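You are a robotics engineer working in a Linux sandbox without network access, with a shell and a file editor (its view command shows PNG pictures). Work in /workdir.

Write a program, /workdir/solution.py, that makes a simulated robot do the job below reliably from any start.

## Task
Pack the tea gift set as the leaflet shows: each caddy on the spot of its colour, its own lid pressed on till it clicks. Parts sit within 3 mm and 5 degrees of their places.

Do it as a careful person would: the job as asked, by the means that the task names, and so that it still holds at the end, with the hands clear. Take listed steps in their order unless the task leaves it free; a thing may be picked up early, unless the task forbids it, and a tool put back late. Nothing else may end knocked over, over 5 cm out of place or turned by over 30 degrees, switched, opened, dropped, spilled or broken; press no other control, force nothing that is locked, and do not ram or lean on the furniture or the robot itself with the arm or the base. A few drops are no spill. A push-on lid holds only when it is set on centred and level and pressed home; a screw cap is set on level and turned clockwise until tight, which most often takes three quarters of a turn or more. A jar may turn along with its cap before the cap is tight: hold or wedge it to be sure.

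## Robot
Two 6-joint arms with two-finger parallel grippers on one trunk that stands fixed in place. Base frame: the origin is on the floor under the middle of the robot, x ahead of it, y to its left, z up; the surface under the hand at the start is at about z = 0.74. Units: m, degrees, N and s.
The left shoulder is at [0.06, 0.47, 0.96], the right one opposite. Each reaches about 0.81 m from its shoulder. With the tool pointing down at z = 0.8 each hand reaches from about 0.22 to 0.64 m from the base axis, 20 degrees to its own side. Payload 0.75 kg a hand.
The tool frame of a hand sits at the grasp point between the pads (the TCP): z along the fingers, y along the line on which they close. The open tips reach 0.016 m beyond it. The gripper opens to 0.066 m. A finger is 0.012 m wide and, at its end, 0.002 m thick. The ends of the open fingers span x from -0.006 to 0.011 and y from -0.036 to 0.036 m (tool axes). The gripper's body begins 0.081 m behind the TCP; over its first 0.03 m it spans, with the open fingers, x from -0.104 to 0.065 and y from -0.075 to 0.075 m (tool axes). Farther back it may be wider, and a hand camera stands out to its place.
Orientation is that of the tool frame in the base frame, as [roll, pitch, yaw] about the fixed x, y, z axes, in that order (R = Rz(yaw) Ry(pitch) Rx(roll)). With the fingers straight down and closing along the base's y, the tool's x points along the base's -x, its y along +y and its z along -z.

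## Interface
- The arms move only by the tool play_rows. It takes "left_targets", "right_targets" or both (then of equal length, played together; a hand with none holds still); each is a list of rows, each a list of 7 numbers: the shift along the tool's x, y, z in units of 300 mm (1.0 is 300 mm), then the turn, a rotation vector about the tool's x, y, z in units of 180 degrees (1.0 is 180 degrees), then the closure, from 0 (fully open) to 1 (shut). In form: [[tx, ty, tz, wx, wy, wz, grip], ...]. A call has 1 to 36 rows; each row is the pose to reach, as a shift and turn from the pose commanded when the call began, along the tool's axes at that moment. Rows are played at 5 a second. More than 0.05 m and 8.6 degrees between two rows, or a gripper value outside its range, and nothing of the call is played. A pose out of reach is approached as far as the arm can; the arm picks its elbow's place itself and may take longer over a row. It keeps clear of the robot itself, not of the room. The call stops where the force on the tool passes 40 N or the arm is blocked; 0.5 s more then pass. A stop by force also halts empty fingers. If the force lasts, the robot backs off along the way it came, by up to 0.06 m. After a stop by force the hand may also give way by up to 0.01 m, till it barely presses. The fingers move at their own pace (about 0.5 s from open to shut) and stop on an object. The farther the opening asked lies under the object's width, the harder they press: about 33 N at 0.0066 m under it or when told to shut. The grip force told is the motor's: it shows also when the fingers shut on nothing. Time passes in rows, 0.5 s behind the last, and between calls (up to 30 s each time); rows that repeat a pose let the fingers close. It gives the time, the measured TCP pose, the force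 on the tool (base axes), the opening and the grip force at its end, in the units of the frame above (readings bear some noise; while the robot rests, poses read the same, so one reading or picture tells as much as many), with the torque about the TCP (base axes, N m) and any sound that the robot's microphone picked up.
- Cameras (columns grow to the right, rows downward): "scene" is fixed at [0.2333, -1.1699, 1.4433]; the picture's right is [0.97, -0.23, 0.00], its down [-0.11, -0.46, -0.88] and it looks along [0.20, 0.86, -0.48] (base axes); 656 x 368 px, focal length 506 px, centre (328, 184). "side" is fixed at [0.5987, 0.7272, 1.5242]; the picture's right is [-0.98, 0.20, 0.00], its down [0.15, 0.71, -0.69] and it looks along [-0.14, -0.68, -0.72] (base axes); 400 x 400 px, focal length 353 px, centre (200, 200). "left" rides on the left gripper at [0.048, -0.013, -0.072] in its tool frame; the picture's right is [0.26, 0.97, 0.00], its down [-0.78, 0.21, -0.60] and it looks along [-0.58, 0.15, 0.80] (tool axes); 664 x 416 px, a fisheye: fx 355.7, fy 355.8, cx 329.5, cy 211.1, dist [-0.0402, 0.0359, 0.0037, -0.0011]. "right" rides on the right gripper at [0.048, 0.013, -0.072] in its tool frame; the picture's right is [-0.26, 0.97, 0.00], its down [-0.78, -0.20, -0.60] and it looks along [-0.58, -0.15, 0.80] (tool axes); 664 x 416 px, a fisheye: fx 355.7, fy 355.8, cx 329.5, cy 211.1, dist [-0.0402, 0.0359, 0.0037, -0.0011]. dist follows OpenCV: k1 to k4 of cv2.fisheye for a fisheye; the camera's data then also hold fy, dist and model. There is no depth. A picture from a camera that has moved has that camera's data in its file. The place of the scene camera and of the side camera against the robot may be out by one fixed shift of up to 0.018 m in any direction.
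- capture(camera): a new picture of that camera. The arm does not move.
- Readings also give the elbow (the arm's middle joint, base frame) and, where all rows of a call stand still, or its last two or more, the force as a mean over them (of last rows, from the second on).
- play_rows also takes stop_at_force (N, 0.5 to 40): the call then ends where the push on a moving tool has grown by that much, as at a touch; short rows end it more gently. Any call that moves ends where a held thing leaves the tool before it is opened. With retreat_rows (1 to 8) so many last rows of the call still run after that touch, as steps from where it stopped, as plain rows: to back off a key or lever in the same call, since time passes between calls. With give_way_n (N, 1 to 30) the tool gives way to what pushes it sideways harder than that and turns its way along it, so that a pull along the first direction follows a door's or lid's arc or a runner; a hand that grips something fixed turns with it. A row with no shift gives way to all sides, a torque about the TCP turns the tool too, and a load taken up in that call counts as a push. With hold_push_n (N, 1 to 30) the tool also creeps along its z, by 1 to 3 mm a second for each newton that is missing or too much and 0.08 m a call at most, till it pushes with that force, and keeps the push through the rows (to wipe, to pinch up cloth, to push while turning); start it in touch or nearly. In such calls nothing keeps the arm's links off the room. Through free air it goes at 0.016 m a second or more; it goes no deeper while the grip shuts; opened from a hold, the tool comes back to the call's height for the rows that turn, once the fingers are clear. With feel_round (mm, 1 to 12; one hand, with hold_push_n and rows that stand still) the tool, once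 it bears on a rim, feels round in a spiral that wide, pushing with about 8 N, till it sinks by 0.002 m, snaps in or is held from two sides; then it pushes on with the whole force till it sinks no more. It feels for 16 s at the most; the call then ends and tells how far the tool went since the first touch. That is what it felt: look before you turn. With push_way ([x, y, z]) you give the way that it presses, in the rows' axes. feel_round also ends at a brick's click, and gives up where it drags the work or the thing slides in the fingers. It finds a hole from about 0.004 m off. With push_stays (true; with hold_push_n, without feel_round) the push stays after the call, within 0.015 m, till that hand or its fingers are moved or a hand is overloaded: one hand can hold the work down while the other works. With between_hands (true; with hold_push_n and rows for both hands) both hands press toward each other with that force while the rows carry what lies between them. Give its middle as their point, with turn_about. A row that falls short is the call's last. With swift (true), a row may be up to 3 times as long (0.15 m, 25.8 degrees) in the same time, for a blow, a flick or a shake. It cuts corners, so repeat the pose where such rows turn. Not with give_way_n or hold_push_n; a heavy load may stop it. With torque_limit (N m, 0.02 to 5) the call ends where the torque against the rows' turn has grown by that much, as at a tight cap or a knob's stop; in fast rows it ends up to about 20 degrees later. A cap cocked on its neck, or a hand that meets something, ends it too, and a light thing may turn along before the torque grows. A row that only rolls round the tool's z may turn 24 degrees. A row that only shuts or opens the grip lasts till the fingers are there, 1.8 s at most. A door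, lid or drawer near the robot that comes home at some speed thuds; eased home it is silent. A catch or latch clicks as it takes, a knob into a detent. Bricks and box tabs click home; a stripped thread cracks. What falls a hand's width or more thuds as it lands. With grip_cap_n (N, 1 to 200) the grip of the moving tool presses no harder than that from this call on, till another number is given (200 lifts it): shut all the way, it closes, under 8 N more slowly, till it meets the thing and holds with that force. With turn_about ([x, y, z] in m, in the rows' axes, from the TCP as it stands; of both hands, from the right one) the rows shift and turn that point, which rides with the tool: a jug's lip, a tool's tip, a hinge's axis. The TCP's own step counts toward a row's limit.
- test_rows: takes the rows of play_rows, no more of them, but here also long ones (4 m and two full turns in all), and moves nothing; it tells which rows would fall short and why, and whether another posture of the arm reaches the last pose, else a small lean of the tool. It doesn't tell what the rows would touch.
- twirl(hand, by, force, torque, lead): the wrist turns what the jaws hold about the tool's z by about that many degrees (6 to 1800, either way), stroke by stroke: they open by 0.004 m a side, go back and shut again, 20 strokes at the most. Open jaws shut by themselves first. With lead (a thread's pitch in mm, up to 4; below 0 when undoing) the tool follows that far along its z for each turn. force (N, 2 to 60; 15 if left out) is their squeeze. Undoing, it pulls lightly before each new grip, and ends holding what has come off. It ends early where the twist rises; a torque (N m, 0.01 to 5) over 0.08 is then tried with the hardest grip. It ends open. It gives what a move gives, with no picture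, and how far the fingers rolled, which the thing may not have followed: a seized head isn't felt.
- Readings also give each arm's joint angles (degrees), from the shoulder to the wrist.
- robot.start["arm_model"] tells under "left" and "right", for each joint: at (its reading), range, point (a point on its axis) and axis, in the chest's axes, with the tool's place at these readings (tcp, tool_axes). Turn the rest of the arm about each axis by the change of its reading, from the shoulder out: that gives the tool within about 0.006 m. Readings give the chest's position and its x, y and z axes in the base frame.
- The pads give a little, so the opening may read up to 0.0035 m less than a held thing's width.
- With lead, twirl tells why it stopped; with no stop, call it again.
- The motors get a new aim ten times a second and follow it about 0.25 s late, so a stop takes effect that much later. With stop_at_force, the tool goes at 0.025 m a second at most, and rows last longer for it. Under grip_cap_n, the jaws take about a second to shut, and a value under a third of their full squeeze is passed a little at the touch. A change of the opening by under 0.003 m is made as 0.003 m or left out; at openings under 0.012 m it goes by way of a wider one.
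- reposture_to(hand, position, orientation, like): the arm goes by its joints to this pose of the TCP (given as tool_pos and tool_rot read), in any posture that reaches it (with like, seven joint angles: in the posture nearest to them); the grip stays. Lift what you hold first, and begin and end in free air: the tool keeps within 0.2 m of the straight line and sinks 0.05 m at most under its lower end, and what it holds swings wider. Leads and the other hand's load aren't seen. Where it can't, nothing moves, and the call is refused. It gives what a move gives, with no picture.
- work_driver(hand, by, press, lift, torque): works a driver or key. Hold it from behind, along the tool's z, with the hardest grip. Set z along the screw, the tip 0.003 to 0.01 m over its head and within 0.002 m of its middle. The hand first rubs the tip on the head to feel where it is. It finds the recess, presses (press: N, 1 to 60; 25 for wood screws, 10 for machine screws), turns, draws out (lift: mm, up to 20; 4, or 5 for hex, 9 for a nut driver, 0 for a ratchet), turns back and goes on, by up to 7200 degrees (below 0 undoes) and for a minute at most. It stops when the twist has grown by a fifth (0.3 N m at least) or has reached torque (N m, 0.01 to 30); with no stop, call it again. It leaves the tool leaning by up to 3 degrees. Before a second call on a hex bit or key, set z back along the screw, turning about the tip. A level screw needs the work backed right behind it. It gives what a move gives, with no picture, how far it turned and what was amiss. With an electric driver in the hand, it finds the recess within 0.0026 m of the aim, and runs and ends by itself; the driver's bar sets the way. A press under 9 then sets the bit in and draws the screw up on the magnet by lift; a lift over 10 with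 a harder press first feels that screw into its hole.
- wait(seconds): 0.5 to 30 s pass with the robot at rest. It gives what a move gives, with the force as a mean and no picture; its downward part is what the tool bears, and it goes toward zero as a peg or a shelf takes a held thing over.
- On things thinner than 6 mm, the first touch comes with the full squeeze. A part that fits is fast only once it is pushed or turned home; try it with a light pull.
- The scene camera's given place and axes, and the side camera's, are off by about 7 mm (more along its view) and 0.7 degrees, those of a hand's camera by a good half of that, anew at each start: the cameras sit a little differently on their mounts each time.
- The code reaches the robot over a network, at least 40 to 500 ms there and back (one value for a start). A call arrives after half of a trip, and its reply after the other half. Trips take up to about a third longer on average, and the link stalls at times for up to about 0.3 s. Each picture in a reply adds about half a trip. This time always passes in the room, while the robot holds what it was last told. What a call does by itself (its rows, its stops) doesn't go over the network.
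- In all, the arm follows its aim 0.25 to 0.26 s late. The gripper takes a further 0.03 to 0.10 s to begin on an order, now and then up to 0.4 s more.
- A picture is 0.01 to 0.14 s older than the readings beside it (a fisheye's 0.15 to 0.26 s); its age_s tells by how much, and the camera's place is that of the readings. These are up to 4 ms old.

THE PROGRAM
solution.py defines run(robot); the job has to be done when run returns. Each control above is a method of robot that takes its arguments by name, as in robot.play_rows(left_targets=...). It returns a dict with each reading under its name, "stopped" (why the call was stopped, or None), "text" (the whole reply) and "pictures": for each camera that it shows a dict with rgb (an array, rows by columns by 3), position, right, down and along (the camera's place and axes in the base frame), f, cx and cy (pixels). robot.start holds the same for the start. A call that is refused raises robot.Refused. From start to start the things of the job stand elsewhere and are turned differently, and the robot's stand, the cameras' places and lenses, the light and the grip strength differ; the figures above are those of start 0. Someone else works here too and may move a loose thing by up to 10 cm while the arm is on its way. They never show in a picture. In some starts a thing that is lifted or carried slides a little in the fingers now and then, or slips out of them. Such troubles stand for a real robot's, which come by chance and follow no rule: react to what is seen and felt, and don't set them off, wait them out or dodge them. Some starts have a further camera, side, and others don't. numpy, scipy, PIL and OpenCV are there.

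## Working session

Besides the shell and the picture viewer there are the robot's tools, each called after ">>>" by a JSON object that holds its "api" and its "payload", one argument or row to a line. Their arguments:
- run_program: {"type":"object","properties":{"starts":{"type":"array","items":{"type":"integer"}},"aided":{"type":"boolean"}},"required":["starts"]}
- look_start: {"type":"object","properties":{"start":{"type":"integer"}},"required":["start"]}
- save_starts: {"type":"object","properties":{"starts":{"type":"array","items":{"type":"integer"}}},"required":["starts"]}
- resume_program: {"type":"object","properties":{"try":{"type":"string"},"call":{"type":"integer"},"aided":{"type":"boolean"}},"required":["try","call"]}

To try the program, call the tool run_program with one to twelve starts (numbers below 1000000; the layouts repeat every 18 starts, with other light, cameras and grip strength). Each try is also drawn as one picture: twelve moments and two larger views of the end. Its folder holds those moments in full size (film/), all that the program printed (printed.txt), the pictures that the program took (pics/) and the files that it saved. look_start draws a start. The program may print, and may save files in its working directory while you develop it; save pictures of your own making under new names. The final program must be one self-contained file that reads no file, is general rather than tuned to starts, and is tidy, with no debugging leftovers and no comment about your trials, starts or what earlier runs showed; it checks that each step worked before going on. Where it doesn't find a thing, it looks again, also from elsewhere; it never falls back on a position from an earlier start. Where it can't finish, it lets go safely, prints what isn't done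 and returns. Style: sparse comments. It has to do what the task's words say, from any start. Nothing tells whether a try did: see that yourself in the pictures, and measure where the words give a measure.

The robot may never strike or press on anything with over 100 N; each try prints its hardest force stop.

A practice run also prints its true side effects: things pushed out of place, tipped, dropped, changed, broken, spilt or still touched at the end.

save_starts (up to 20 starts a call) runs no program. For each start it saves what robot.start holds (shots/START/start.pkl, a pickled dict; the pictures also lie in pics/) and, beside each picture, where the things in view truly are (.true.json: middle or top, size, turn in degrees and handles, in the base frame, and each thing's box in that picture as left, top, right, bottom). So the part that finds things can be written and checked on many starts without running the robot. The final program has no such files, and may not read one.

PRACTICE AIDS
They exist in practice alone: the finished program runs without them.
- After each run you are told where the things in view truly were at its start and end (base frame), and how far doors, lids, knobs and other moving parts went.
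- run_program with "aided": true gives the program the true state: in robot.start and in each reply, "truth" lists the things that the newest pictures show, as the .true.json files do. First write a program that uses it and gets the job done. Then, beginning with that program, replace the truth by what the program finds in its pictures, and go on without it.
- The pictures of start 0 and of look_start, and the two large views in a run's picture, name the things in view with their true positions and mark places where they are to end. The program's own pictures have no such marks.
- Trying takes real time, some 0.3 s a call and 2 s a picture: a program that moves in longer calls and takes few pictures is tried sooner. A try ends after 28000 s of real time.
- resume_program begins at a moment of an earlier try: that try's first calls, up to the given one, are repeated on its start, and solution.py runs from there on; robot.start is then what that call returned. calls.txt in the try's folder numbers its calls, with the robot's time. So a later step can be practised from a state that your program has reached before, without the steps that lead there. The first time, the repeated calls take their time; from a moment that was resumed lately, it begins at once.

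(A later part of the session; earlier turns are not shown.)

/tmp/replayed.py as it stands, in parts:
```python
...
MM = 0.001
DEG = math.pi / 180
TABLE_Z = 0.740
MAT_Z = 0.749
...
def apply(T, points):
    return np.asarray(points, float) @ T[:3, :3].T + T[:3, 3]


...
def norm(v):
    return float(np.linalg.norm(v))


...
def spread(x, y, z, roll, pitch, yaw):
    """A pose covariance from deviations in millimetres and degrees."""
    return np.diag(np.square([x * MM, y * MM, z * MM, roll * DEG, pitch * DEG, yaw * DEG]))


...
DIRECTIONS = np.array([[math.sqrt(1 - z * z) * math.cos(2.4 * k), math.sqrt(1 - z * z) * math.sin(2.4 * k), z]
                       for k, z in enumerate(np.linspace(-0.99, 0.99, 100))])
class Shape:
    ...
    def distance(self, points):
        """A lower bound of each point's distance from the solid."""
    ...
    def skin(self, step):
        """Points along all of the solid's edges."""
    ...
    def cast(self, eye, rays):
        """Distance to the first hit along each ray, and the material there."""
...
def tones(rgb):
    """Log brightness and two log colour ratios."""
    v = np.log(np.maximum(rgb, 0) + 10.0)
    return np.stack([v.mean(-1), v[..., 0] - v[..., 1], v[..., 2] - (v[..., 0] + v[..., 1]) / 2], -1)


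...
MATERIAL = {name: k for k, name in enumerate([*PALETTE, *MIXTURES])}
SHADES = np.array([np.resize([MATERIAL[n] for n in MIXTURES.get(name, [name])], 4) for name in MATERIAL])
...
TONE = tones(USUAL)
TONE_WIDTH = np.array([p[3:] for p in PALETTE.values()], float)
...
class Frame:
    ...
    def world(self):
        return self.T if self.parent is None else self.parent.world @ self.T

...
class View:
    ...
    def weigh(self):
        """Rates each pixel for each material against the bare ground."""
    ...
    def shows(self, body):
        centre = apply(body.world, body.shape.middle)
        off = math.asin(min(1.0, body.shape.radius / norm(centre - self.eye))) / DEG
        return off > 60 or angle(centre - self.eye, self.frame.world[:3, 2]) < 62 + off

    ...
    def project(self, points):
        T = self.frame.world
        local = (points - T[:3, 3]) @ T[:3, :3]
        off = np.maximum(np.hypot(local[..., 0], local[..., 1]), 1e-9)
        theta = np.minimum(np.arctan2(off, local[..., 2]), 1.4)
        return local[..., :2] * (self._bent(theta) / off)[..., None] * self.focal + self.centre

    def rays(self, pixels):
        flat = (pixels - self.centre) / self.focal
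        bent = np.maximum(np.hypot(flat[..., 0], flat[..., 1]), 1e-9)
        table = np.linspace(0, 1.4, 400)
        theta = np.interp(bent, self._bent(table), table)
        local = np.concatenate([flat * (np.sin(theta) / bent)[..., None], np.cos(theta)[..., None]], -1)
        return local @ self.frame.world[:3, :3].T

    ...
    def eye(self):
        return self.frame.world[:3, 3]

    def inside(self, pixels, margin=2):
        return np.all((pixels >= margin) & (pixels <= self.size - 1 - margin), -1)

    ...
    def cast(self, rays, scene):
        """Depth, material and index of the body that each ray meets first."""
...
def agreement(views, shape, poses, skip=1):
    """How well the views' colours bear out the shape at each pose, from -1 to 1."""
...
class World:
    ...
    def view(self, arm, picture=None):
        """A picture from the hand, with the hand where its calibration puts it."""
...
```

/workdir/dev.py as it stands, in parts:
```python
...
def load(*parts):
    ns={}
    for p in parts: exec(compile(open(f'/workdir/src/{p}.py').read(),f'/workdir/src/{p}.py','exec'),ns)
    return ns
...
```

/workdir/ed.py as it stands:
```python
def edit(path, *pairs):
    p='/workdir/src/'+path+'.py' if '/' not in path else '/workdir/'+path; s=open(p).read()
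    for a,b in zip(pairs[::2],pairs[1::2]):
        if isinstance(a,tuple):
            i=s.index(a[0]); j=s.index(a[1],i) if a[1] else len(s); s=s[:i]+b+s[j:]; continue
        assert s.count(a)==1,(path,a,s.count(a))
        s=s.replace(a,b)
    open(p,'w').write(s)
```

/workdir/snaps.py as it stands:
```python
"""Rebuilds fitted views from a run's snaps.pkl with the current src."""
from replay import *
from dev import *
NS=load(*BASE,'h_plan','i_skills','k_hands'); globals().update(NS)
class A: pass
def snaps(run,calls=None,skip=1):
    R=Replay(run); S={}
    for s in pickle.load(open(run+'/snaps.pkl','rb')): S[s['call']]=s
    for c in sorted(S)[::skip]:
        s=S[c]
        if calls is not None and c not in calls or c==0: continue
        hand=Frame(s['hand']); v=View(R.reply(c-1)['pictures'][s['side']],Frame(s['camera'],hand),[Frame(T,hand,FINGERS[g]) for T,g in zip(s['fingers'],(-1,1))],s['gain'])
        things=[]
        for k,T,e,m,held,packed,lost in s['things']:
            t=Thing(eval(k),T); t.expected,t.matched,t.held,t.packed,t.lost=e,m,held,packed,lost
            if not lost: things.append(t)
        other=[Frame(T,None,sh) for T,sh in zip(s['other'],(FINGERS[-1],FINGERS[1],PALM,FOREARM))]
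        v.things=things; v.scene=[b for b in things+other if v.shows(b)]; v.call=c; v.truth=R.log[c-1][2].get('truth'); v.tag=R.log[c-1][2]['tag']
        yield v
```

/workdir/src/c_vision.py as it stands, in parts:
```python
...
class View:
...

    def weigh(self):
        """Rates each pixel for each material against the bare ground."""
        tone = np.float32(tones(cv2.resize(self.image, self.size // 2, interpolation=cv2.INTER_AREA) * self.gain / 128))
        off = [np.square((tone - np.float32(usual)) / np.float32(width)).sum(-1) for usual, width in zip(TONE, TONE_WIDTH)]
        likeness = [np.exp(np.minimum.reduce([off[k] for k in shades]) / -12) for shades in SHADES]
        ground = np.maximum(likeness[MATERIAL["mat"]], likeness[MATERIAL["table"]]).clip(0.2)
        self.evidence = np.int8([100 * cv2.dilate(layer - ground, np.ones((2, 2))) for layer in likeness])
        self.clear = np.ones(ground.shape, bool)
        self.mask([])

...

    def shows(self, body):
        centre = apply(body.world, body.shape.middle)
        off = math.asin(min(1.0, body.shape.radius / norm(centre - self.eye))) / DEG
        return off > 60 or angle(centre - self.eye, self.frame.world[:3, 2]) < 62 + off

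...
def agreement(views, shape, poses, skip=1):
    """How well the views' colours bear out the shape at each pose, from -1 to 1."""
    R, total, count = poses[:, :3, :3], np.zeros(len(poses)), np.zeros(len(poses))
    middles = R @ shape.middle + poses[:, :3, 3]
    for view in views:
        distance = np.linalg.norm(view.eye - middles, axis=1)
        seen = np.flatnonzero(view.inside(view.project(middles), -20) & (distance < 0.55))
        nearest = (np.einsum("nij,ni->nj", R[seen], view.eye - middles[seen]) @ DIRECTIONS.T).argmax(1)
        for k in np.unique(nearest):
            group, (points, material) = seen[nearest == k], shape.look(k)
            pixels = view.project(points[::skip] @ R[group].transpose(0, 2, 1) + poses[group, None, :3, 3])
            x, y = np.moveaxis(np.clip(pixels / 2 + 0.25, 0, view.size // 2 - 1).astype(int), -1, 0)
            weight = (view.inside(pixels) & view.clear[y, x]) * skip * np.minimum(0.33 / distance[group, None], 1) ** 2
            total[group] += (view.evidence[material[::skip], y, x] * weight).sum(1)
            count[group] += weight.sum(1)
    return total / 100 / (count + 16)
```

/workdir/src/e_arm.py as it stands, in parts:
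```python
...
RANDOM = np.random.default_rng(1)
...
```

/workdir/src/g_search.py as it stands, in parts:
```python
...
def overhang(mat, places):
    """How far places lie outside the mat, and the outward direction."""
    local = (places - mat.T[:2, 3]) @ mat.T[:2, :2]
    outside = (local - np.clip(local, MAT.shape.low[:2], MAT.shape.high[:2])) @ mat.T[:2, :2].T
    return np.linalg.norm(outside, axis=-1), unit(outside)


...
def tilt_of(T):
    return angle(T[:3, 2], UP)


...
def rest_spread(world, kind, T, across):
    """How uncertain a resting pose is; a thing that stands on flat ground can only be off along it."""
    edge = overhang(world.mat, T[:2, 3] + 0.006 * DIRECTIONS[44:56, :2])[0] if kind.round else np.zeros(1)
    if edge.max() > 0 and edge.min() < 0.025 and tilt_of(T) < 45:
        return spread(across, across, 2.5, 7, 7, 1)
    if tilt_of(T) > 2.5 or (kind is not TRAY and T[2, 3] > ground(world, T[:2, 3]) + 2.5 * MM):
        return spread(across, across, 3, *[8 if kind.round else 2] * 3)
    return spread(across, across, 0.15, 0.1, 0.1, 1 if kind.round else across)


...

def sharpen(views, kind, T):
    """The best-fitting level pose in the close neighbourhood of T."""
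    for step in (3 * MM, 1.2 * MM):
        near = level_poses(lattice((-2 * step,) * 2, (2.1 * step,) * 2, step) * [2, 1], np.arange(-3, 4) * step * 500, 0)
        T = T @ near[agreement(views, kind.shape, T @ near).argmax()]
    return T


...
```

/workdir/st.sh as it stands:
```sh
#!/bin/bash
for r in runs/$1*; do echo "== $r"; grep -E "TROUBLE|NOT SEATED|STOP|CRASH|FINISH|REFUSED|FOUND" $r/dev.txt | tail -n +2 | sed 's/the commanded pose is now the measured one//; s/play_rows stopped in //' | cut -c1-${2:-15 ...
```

```bash
cd /workdir; ./st.sh 023 200 12; grep -n "PICK blue" runs/023_start211/dev.txt | cut -c1-200; grep -A30 "PICK blue caddy" runs/023_start211/dev.txt | cut -c1-170 | head -70; ls runs/023_start211
```

```text
== runs/023_start208
[548 1154s] NOT SEATED orange caddy [3.6 0.2 0. ] 30/44 
[617 1296s] FINISH MB 609 unfilled [] failures 0 lag [[[-0.1, -0.1, 0.1, -0.0, -0.0, -0.1], [-0.0, 0.0, 0.0, 0.2, 0.1, 0.0]], [[0.0, 0.1, -0.2, -0.0, -0.1, -0.0], [0.0, 0.3, -0.1, 0.1, 0.2, 0.1]]] tra
== runs/023_start209
[635 1350s] FINISH MB 603 unfilled [] failures 0 lag [[[-0.0, -0.3, 0.2, 0.0, -0.1, -0.2], [-0.0, -0.0, 0.2, 0.1, 0.0, 0.0]], [[0.1, -0.2, 0.1, -0.2, -0.2, -0.0], [0.1, 0.1, 0.2, 0.0, 0.1, 0.1]]] tray
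== runs/023_start210
[160 422s] STOP row 6 (left hand): the held thing left the tool; 
[160 422s] TROUBLE the left arm was stopped on its way
[173 469s] FOUND [('blue cad', 555, 290, 0)] missing [] 0s
[214 559s] TROUBLE something has moved
[227 612s] FOUND [('orange c', 359, 46, 0)] missing [] 1s
[585 1352s] FINISH MB 604 unfilled [] failures 2 lag [[[0.1, -0.3, 0.0, -0.1, 0.1, 0.1], [0.0, -0.1, 0.0, 0.0, 0.2, 0.2]], [[0.0, 0.3, -0.4, -0.2, 0.1, -0.1], [-0.0, 0.3, -0.5, -0.1, 0.2, 0.0]]] tray 
== runs/023_start211
[167 406s] STOP row 14 (left hand): the held thing left the tool; 
[167 406s] TROUBLE the left arm was stopped on its way
[180 442s] FOUND [] missing ['blue caddy'] 1s
[196 477s] FOUND [('blue cad', 470, 235, 90)] missing [] 4s
[196 477s] TROUBLE there is no way to pack the blue caddy
[313 796s] FINISH MB 603 unfilled ['blue caddy', 'green lid', 'blue lid', 'orange lid', 'black lid', 'cup', 'cup', 'cup', 'cup', 'cover'] failures 8 lag [[[0.0, -0.2, -0.2, -0.1, -0.1, 0.0], [-0.1, 0.
== runs/023_start212
[308 659s] TROUBLE something has moved
[321 709s] NOT SEATED blue caddy [2.5 0.1 0. ] 40/50 
[328 729s] FOUND [('green li', 657, 420, 0)] missing [] 1s
[352 771s] TROUBLE something has moved
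[364 809s] FOUND [('green li', 657, 420, 0)] missing [] 1s
[368 815s] TROUBLE something has moved
[382 856s] FOUND [('green li', 656, 420, 0)] missing [] 1s
[575 1212s] FINISH MB 603 unfilled [] failures 3 lag [[[0.1, -0.2, 0.1, -0.0, -0.1, -0.1], [0.0, -0.1, 0.1, 0.1, 0.1, 0.1]], [[0.1, -0.0, -0.2, -0.1, 0.1, 0.1], [0.1, 0.2, -0.0, 0.0, 0.1, 0.2]]] tray 
== runs/023_start213
[514 1087s] FINISH MB 596 unfilled [] failures 0 lag [[[-0.1, 0.0, -0.0, -0.1, -0.1, -0.1], [-0.0, 0.2, 0.0, 0.1, 0.0, -0.0]], [[0.1, -0.1, -0.1, -0.0, -0.1, -0.1], [0.1, 0.1, 0.1, 0.2, 0.2, 0.0]]] tr
== runs/023_start214
[242 541s] STOP row 5 (left hand): the held thing left the tool; 
[242 541s] TROUBLE the lift was stopped
[257 584s] FOUND [('black ca', 649, 458, 12)] missing [] 1s
[488 1004s] STOP row 7 (left hand): the held thing left the tool; 
[488 1004s] TROUBLE the left arm was stopped on its way
[501 1042s] FOUND [('cup', 692, 177, 0)] missing [] 1s
[639 1291s] FINISH MB 606 unfilled [] failures 2 lag [[[-0.1, -0.3, 0.2, -0.1, -0.2, -0.0], [0.0, -0.1, 0.3, 0.1, -0.0, 0.1]], [[0.3, 0.0, 0.4, 0.1, -0.3, -0.3], [0.3, 0.1, 0.3, 0.2, -0.1, -0.1]]] tra
== runs/023_start215
[218 490s] TROUBLE something has moved
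[231 538s] FOUND [('black ca', 466, 122, 0)] missing [] 1s
[321 712s] STOP row 5 (left hand): the held thing left the tool; 
[321 712s] TROUBLE the lift was stopped
[334 751s] FOUND [('black li', 198, 319, 2)] missing [] 0s
[336 756s] TROUBLE something has moved
[346 790s] FOUND [] missing ['black lid'] 0s
[362 824s] FOUND [('black li', 358, 479, 13)] missing [] 1s
[568 1221s] STOP row 5 (right hand): the held thing left the tool; 
[568 1221s] TROUBLE the lift was stopped
[583 1264s] FOUND [('cover', 503, -377, 0)] missing [] 1s
[591 1282s] STOP row 5 (right hand): the held thing left the tool; 
== runs/023_start217
[72 192s] TROUBLE something has moved
[84 230s] FOUND [('short di', 416, -65, 0)] missing [] 1s
[138 362s] TROUBLE something has moved
[150 402s] FOUND [('cup', 382, -239, 0)] missing [] 1s
[549 1175s] FINISH MB 603 unfilled [] failures 2 lag [[[-0.0, -0.2, -0.1, -0.2, -0.0, -0.1], [-0.1, 0.1, -0.0, -0.1, 0.1, 0.0]], [[-0.1, -0.1, 0.2, -0.1, -0.1, -0.1], [-0.1, 0.0, 0.1, 0.0, -0.0, 0.0]]
== runs/023_start219
[63 182s] FOUND [] missing ['black lid'] 2s
[97 273s] FOUND [('black li', 372, 388, 0)] missing [] 1s
[116 330s] TROUBLE the long divider doesn't go in
[247 636s] TROUBLE something has moved
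[257 672s] FOUND [('black ca', 584, 172, 0)] missing [] 0s
[679 1542s] FINISH MB 602 unfilled [] failures 1 lag [[[0.0, -0.0, -0.2, -0.1, -0.1, -0.1], [0.0, 0.2, -0.0, 0.1, 0.1, 0.0]], [[0.0, -0.0, 0.1, -0.0, -0.2, -0.1], [0.0, 0.1, 0.1, 0.1, 0.1, 0.1]]] tray
79:[156 374s] PICK blue caddy left lean 28 x -2 cost 0.6 final at [321. 376. 778.] q [ -39.   13.  138.   40.   42. -131.]
[156 374s] PICK blue caddy left lean 28 x -2 cost 0.6 final at [321. 376. 778.] q [ -39.   13.  138.   40.   42. -131.]
[160 393s]  watch 112/120 moved [ 0.3 -0.3 -0.   0.   0.  -0. ] 
[162 396s]  watch 118/122 moved [-0.1 -0.   0.1  0.   0.  -0. ] 
[163 398s]   settle 1 [0.5 0.3] [-0.1 -0.1 -0. ]
[164 400s]   jaws 40 -> 46.7 20.1 [ 0.4  0.2  0.1 -0.1 -0.2  0.2]
[166 401s]  hold 87/106 moved [-0.4  0.3 -0.1 -0.2 -0.3  0.1] w 46.7 
[167 406s] STOP play_rows stopped in row 14 (left hand): the held thing left the tool; the commanded pose is now the measured one
[167 406s] TEXT stopped in row 14 (left hand): the held thing left the tool; the commanded pose is now the measured one
[167 406s] TROUBLE the left arm was stopped on its way
[169 411s]  vantage left tray True [477.  10. 879.]
[172 425s]  vantage right tray True [507. -56. 866.]
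[173 425s] AUDIT [('long di', 0.2, '125/137'), ('short d', 0.7, '57/68'), ('short d', 0.7, '74/79'), ('short d', 0.7, '57/59')]
[180 442s] FOUND [] missing ['blue caddy'] 1s
[196 477s] FOUND [('blue cad', 470, 235, 90)] missing [] 4s
[196 477s] TROUBLE there is no way to pack the blue caddy
[197 487s]  vantage left tray True [474.  11. 876.]
[200 501s]  vantage right tray True [510. -70. 867.]
[201 501s] AUDIT [('long di', 0.2, '115/119'), ('short d', 0.7, '45/50'), ('short d', 0.7, '82/86'), ('short d', 0.7, '46/49')]
[201 501s] TROUBLE there is no way to pack the blue caddy
[203 515s]  vantage left tray True [473.  20. 888.]
[206 528s]  vantage right tray True [463. -43. 904.]
[207 528s] AUDIT [('long di', 0.2, '103/112'), ('short d', 0.7, '45/56'), ('short d', 0.8, '43/53'), ('short d', 0.7, '39/43')]
[207 528s] PICK orange caddy left lean 41 x -5 cost 1.4 final at [411. 428. 778.] q [ -28.   26.  119.   47.   55. -136.]
[210 541s]  watch 104/111 moved [-0.1 -0.3  0.5  0.8 -0.2  0. ] 
[212 543s]  watch 116/122 moved [ 0.1 -0.   0.   0.1 -0.  -0. ] 
[213 545s]   settle 1 [ 1.  -0.1] [-0.1  0.  -0.1]
[214 547s]   jaws 40 -> 46.5 19.8 [ 0.1  0.4 -0.  -0.1 -0.2  0.4]
[216 549s]  hold 75/105 moved [-0.5  0.6  0.3 -0.6  0.2  0.5] w 46.5 
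[219 559s]  hold 75/99 moved [ 8.2 -0.7  5.8  0.7  1.9  0.1] w 46.5 
[222 564s]   settle 3 [ 1.2 -1. ] [ 0.1  0.1 -0. ]
[223 564s]  hold 58/87 moved [-0.2 -0.1 -0.   0.1 -0.  -0.1] w 46.5 
calls.pkl
calls.txt
dev.txt
film
film.png
pics
printed.txt
snaps.pkl
solution.py
```

View /workdir/runs/023_start211/film.png

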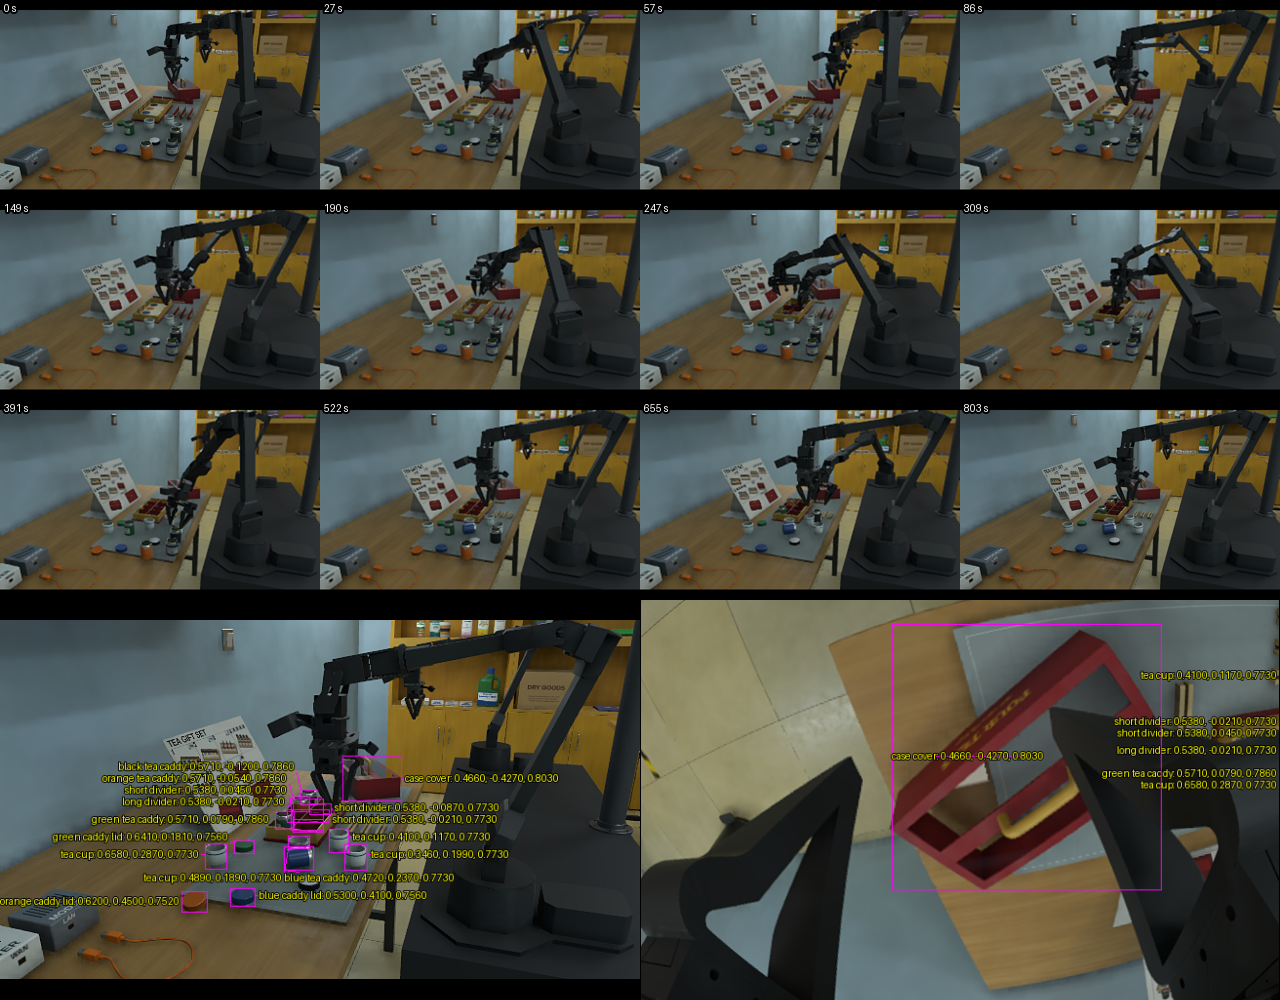

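```bash
cd /workdir; export OMP_NUM_THREADS=1; cat sv.py; grep -n -E "green li|TROUBLE|watch" runs/023_start212/dev.txt | sed -n '/PICK green lid/,+14p' | cut -c1-170; python sv.py runs/023_start212 308,352,368,386 1
```

```text
"""python sv.py run calls [scale] : fitted views from snaps -> v/r.png"""
from snaps import *
C=[int(a) for a in sys.argv[2].split(',')]; sc=float(sys.argv[3]) if len(sys.argv)>3 else 1.2; ims=[]; names=[]
for v in snaps(sys.argv[1],C):
    E=[Edges(v,t,v.scene,4) for t in v.scene if isinstance(t,Thing) and t.kind not in (TABLE,LEAFLET,PLATFORM)]
    ims.append(drawv(v,E,sc,0.6)); names.append(v.call)
montage(ims,2 if len(ims)<=4 else 3,'v/r.png',1.0,names)
180:[304 650s] PICK green lid left lean 20 x -0 cost 0.2 final at [657. 419. 756.] q [-7. 50. 69.  6. 40. -8.]
181:[306 657s]  watch 28/61 moved [-1.8 -0.2 -0.  -0.   0.  -0. ] 
182:[308 659s] TROUBLE something has moved
190:[328 729s] FOUND [('green li', 657, 420, 0)] missing [] 1s
192:[330 737s]  watch 33/50 moved [ 0.   0.8  0.  -0.  -0.  -0. ] 
193:[332 739s]  watch 31/51 moved [-0.2  0.1  0.2 -0.1 -0.  -0. ] 
204:[350 765s] PICK green lid left lean 20 x -0 cost 0.3 final at [657. 420. 756.] q [-7. 50. 70.  6. 40. -8.]
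205:[352 771s] TROUBLE something has moved
209:[364 809s] FOUND [('green li', 657, 420, 0)] missing [] 1s
210:[364 809s] PICK green lid left lean 20 x -0 cost 0.3 final at [657. 420. 756.] q [-7. 50. 70.  6. 40. -8.]
211:[366 813s]  watch 26/59 moved [-1.6 -0.9 -0.1 -0.   0.  -0. ] 
212:[368 815s] TROUBLE something has moved
217:[382 856s] FOUND [('green li', 656, 420, 0)] missing [] 1s
219:[384 864s]  watch 44/53 moved [ 0.  -0.1  0.  -0.  -0.  -0. ] 
220:[386 866s]  watch 45/60 moved [-0.7 -0.2  0.1 -0.  -0.   0. ] 
245:[418 922s] PICK green lid left lean 20 x -0 cost 0.5 final at [660. 421. 756.] q [-7. 51. 68.  6. 41. -8.]
246:[421 934s]  watch 58/59 moved [-3.4 -2.5 -3.1 -9.8 10.9  0. ] 
247:[423 936s]  watch 61/63 moved [-0.7 -0.3  0.6 -1.1  1.1  0. ] 
261:[441 964s]  watch 140/146 moved [ 0.1  0.2 -0.  -0.  -0.  -0. ] 
262:[443 966s]  watch 146/152 moved [-0.   0.1  0.  -0.  -0.   0. ] 
274:[466 1003s]  watch 146/165 moved [ 0.4  0.1  0.  -0.   0.   0. ] 
275:[468 1006s]  watch 146/174 moved [-0.1  0.2  0.  -0.   0.   0. ] 
287:[487 1041s]  watch 113/119 moved [ 0.3  0.3 -0.  -0.   0.   0. ] 
288:[489 1044s]  watch 133/139 moved [-0.1  0.  -0.  -0.   0.  -0. ] 
300:[506 1076s]  watch 92/110 moved [ 0.2  0.2 -0.9  0.3 -0.5  0. ] 
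301:[508 1078s]  watch 106/117 moved [-0.1  0.1 -0.   0.1  0.3 -0. ] 
312:[523 1113s]  watch 143/146 moved [-0.2 -0.3 -0.   0.  -0.   0. ] 
313:[525 1116s]  watch 139/153 moved [-0.   0.2  0.   0.  -0.   0. ] 
328:[546 1168s]  watch 179/186 moved [ 0.1 -0.1 -0.   0.  -0.  -0.1] 
329:[548 1170s]  watch 139/148 moved [0.1 0.  0.  0.  0.  0. ] 
```

View /workdir/v/r.png

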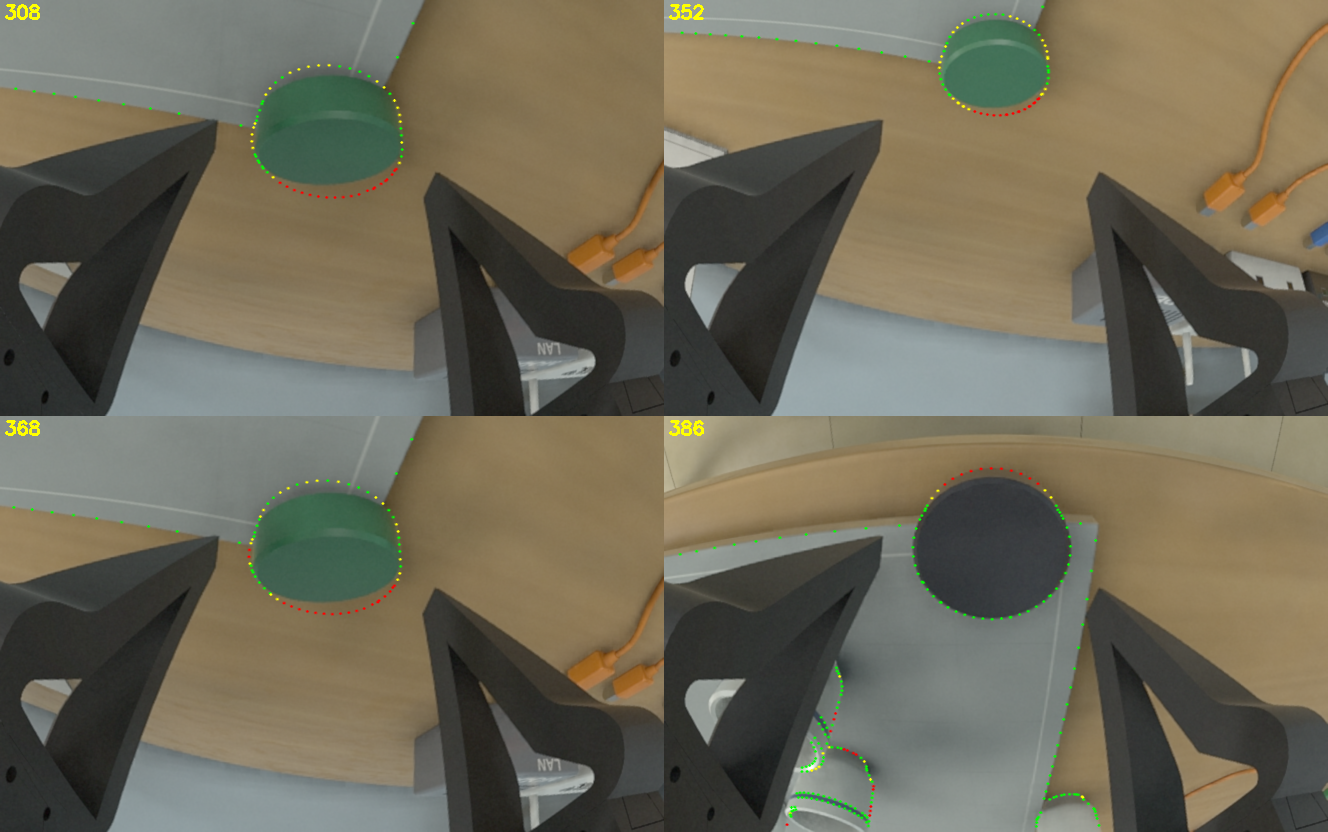

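```bash
cd /workdir; export OMP_NUM_THREADS=1; python - <<'E'
import pickle
st,log=pickle.load(open('/workdir/runs/022_start71/calls.pkl','rb'))
for t in log[300][2]['truth'][:3]: print(t)
E
cat snaps.py dev.py | cut -c1-260; grep -E "PICK (black lid|cover)|STOP|FOUND" runs/023_start215/dev.txt | cut -c1-150 | tail -16
```

```text
{'name': 'long divider', 'centre': [0.581, 0.022, 0.773], 'size': [0.263, 0.003, 0.032], 'yaw': 90.0, 'tilt': 0, 'foot_top_z': [0.757, 0.789]}
{'name': 'short divider', 'centre': [0.581, 0.088, 0.773], 'size': [0.13, 0.003, 0.032], 'yaw': 0.0, 'tilt': 0, 'foot_top_z': [0.757, 0.789]}
{'name': 'short divider', 'centre': [0.582, -0.043, 0.773], 'size': [0.13, 0.003, 0.032], 'yaw': 180.0, 'tilt': 0, 'foot_top_z': [0.757, 0.789]}
"""Rebuilds fitted views from a run's snaps.pkl with the current src."""
from replay import *
from dev import *
NS=load(*BASE,'h_plan','i_skills','k_hands'); globals().update(NS)
class A: pass
def snaps(run,calls=None,skip=1):
    R=Replay(run); S={}
    for s in pickle.load(open(run+'/snaps.pkl','rb')): S[s['call']]=s
    for c in sorted(S)[::skip]:
        s=S[c]
        if calls is not None and c not in calls or c==0: continue
        hand=Frame(s['hand']); v=View(R.reply(c-1)['pictures'][s['side']],Frame(s['camera'],hand),[Frame(T,hand,FINGERS[g]) for T,g in zip(s['fingers'],(-1,1))],s['gain'])
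        things=[]
        for k,T,e,m,held,packed,lost in s['things']:
            t=Thing(eval(k),T); t.expected,t.matched,t.held,t.packed,t.lost=e,m,held,packed,lost
            if not lost: things.append(t)
        other=[Frame(T,None,sh) for T,sh in zip(s['other'],(FINGERS[-1],FINGERS[1],PALM,FOREARM))]
        v.things=things; v.scene=[b for b in things+other if v.shows(b)]; v.call=c; v.truth=R.log[c-1][2].get('truth'); v.tag=R.log[c-1][2]['tag']
        yield v
import pickle,numpy as np,cv2,glob,time,sys,os,json
np.set_printoptions(precision=4,suppress=True,linewidth=200)
def load(*parts):
    ns={}
    for p in parts: exec(compile(open(f'/workdir/src/{p}.py').read(),f'/workdir/src/{p}.py','exec'),ns)
    return ns
BASE=('a_geom','p0_palette','b_shape','c_vision','d_models','e_arm','f_world','g_search')
OFF={s:(0,0) for s in range(18)}; OFF.update({1:(0,-.05),3:(.05,0),16:(.05,0),6:(0,-.1),11:(0,-.1),7:(.05,-.1),17:(.05,.05)})
class Fake:
    def __init__(s,start): s.start=start
def drawv(view,edges=None,scale=1.5,gamma=0.75):
    im=cv2.resize((255*(view.image[:,:,::-1]/128/255.)**gamma).astype(np.uint8),None,fx=scale,fy=scale,interpolation=cv2.INTER_CUBIC)
    for e in (edges if edges is not None else view.edges):
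        if e.view is not view or not len(e.points): continue
        T=e.body.world; px=view.project(e.points@T[:3,:3].T+T[:3,3]); ok=np.zeros(len(px),int)
        ok[e.found]=1+(np.abs(e.residuals()[0])<1.5)
        for p,o in zip(px,ok): cv2.circle(im,tuple(np.round(((p+.5)*scale-.5)*16).astype(int)),int(12*scale),[(0,0,255),(0,255,255),(0,255,0)][o],-1,cv2.LINE_AA,4)
    return im
[231 538s] FOUND [('black ca', 466, 122, 0)] missing [] 1s
[313 695s] PICK black lid left lean 0 x 4 cost 2.1 relay [410. 109. 749.] at [359. 481. 752.] q [ 10.  17. 138. -32.  22.  58.]
[321 712s] STOP play_rows stopped in row 5 (left hand): the held thing left the tool; the commanded pose is now the measured one
[334 751s] FOUND [('black li', 198, 319, 2)] missing [] 0s
[334 751s] PICK black lid left lean 30 x 10 cost 2.7 relay [410. 109. 749.] at [198. 319. 747.] q [-36.  25. 132. -14.  51.  -7.]
[346 790s] FOUND [] missing ['black lid'] 0s
[362 824s] FOUND [('black li', 358, 479, 13)] missing [] 1s
[362 824s] PICK black lid left lean 10 x 2 cost 2.4 relay [410. 109. 749.] at [358. 479. 753.] q [   4.   17.  134.   -6.   27. -122.]
[380 862s] PICK black lid right lean 35 x -3 cost 0.6 final at [411. 109. 756.] q [59. 59. 56.  1. 29. -1.]
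[560 1206s] PICK cover right lean 46 x -2 cost 2.2 final at [ 506. -380.  802.] q [  20.   15.  129. -109.   18.   70.]
[568 1221s] STOP play_rows stopped in row 5 (right hand): the held thing left the tool; the commanded pose is now the measured one
[583 1264s] FOUND [('cover', 503, -377, 0)] missing [] 1s
[583 1264s] PICK cover right lean 46 x -2 cost 2.5 final at [ 503. -377.  802.] q [  20.   14.  129. -112.   17.   72.]
[591 1282s] STOP play_rows stopped in row 5 (right hand): the held thing left the tool; the commanded pose is now the measured one
[604 1321s] FOUND [('cover', 502, -380, 0)] missing [] 1s
[604 1321s] PICK cover right lean 46 x -2 cost 2.6 final at [ 502. -380.  802.] q [  19.   14.  130. -117.   16.   75.]
```

```bash
cd /workdir; export OMP_NUM_THREADS=1; mkdir -p bak/src_g; cp src/* bak/src_g/; python - <<'E'
from ed import edit
edit('c_vision',
 ("    def weigh(self):", "    def shows(self, body):"),
'''    def weigh(self, scene=()):
        """Rates each pixel for each material against the bare ground and against what the scene would show there."""
        tone = np.float32(tones(cv2.resize(self.image, self.size // 2, interpolation=cv2.INTER_AREA) * self.gain / 128))
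        off = [np.square((tone - np.float32(usual)) / np.float32(width)).sum(-1) for usual, width in zip(TONE, TONE_WIDTH)]
        likeness = [np.exp(np.minimum.reduce([off[k] for k in shades]) / -12) for shades in SHADES]
        known = np.maximum(likeness[MATERIAL["mat"]], likeness[MATERIAL["table"]]).clip(0.2)
        depth, material = self.render(scene)
        for k in np.unique(material[material > MATERIAL["hidden"]]):
            known = np.maximum(known, likeness[k] * cv2.dilate(np.uint8(material == k), np.ones((5, 5))))
        self.evidence = np.int8([100 * cv2.dilate(layer - known, np.ones((2, 2))) for layer in likeness])
        self.depth = cv2.erode(depth, np.ones((3, 3)))

    def render(self, scene):
        """Coarse pictures of the scene's depth and materials."""
        grid = self.grid(6)
        layers = self.cast(self.rays(grid.reshape(-1, 2)), scene)[:2]
        return [cv2.resize(np.float32(layer).reshape(grid.shape[:2]).clip(0, 99), self.size // 2,
                           interpolation=cv2.INTER_NEAREST_EXACT) for layer in layers]

    def mask(self, body):
        """Leaves what a body covers out of searches."""
        self.depth[self.render([body])[0] < 1] = 0

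''',
 "likeness[k] * cv2.dilate", "likeness[int(k)] * cv2.dilate",
 ("            pixels = view.project(points[::skip] @", "            total[group] +="),
'''            points = points[::skip] @ R[group].transpose(0, 2, 1) + poses[group, None, :3, 3]
            pixels = view.project(points)
            x, y = np.moveaxis(np.clip(pixels / 2 + 0.25, 0, view.size // 2 - 1).astype(int), -1, 0)
            clear = view.inside(pixels) & (np.linalg.norm(points - view.eye, axis=2) < view.depth[y, x] + 0.015)
            weight = clear * skip * np.minimum(0.33 / distance[group, None], 1) ** 2
''')
edit('g_search',
 ("    edge = overhang(world.mat, T[:2, 3] + 0.006", "        return spread(across, across, 2.5, 7, 7, 1)"),
'''    edge = overhang(world.mat, T[:2, 3] + 0.018 * DIRECTIONS[44:56, :2])[0] if kind.round else np.zeros(1)
    if edge.max() > 0 and edge.min() < 0.013 and tilt_of(T) < 45:
''',
 "*[8 if kind.round else 2] * 3)", "*[8 if kind.round else 4] * 3)",
 ("def sharpen(views", '    """The best-fitting level'),
'''def tumbled_poses(kind, views, low, high):
    """Poses of any tilt and height that the views bear out, bred in niches so that they stay varied; the best first."""
    count, shape = int(5e5 * np.prod(high - low)), kind.shape
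    middles, turns = RANDOM.uniform((*low, TABLE_Z), (*high, MAT_Z + 0.08), (count, 3)), Rotation.random(count, RANDOM)
    for step in (12, 8, 6, 4, 3, 2, 0):
        poses = np.tile(np.eye(4), (len(middles), 1, 1))
        poses[:, :3, :3], poses[:, :3, 3] = turns.as_matrix(), middles - turns.apply(shape.middle)
        lowest = (poses[:, 2, :3] @ shape.skin(1).T).min(1) + poses[:, 2, 3]
        order = np.argsort(np.where(lowest > TABLE_Z - 4 * MM, -agreement(views, shape, poses, 1 + step // 3), 1))[:5000]
        niches = np.column_stack([np.round(middles[order] / 0.04), (poses[order, :3, 2] @ DIRECTIONS[::3].T).argmax(1)])
        best = order[np.sort(np.unique(niches, axis=0, return_index=True)[1])[:120]]
        steps = RANDOM.normal(size=(len(best) * 50, 6)) * np.tile(np.linspace(0, step, 50), len(best))[:, None]
        middles = middles[best.repeat(50)] + steps[:, :3] * MM
        turns = Rotation.from_rotvec(steps[:, 3:] * 2 * DEG) * turns[best.repeat(50)]
    return poses[best]


def sharpen(views, kind, T):
''')
E
grep -n "def sightings" -A32 src/g_search.py | head -5
```

```text
142:def sightings(world, kind, views, count=1, low=ROOM[0], high=ROOM[1]):
143-    """Up to count poses at which both colours and edges show a thing of the kind, the best first."""
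144-    found = []
145-    for poses in candidates(world, kind, low, high):
146-        if len(poses) > 5000:
```

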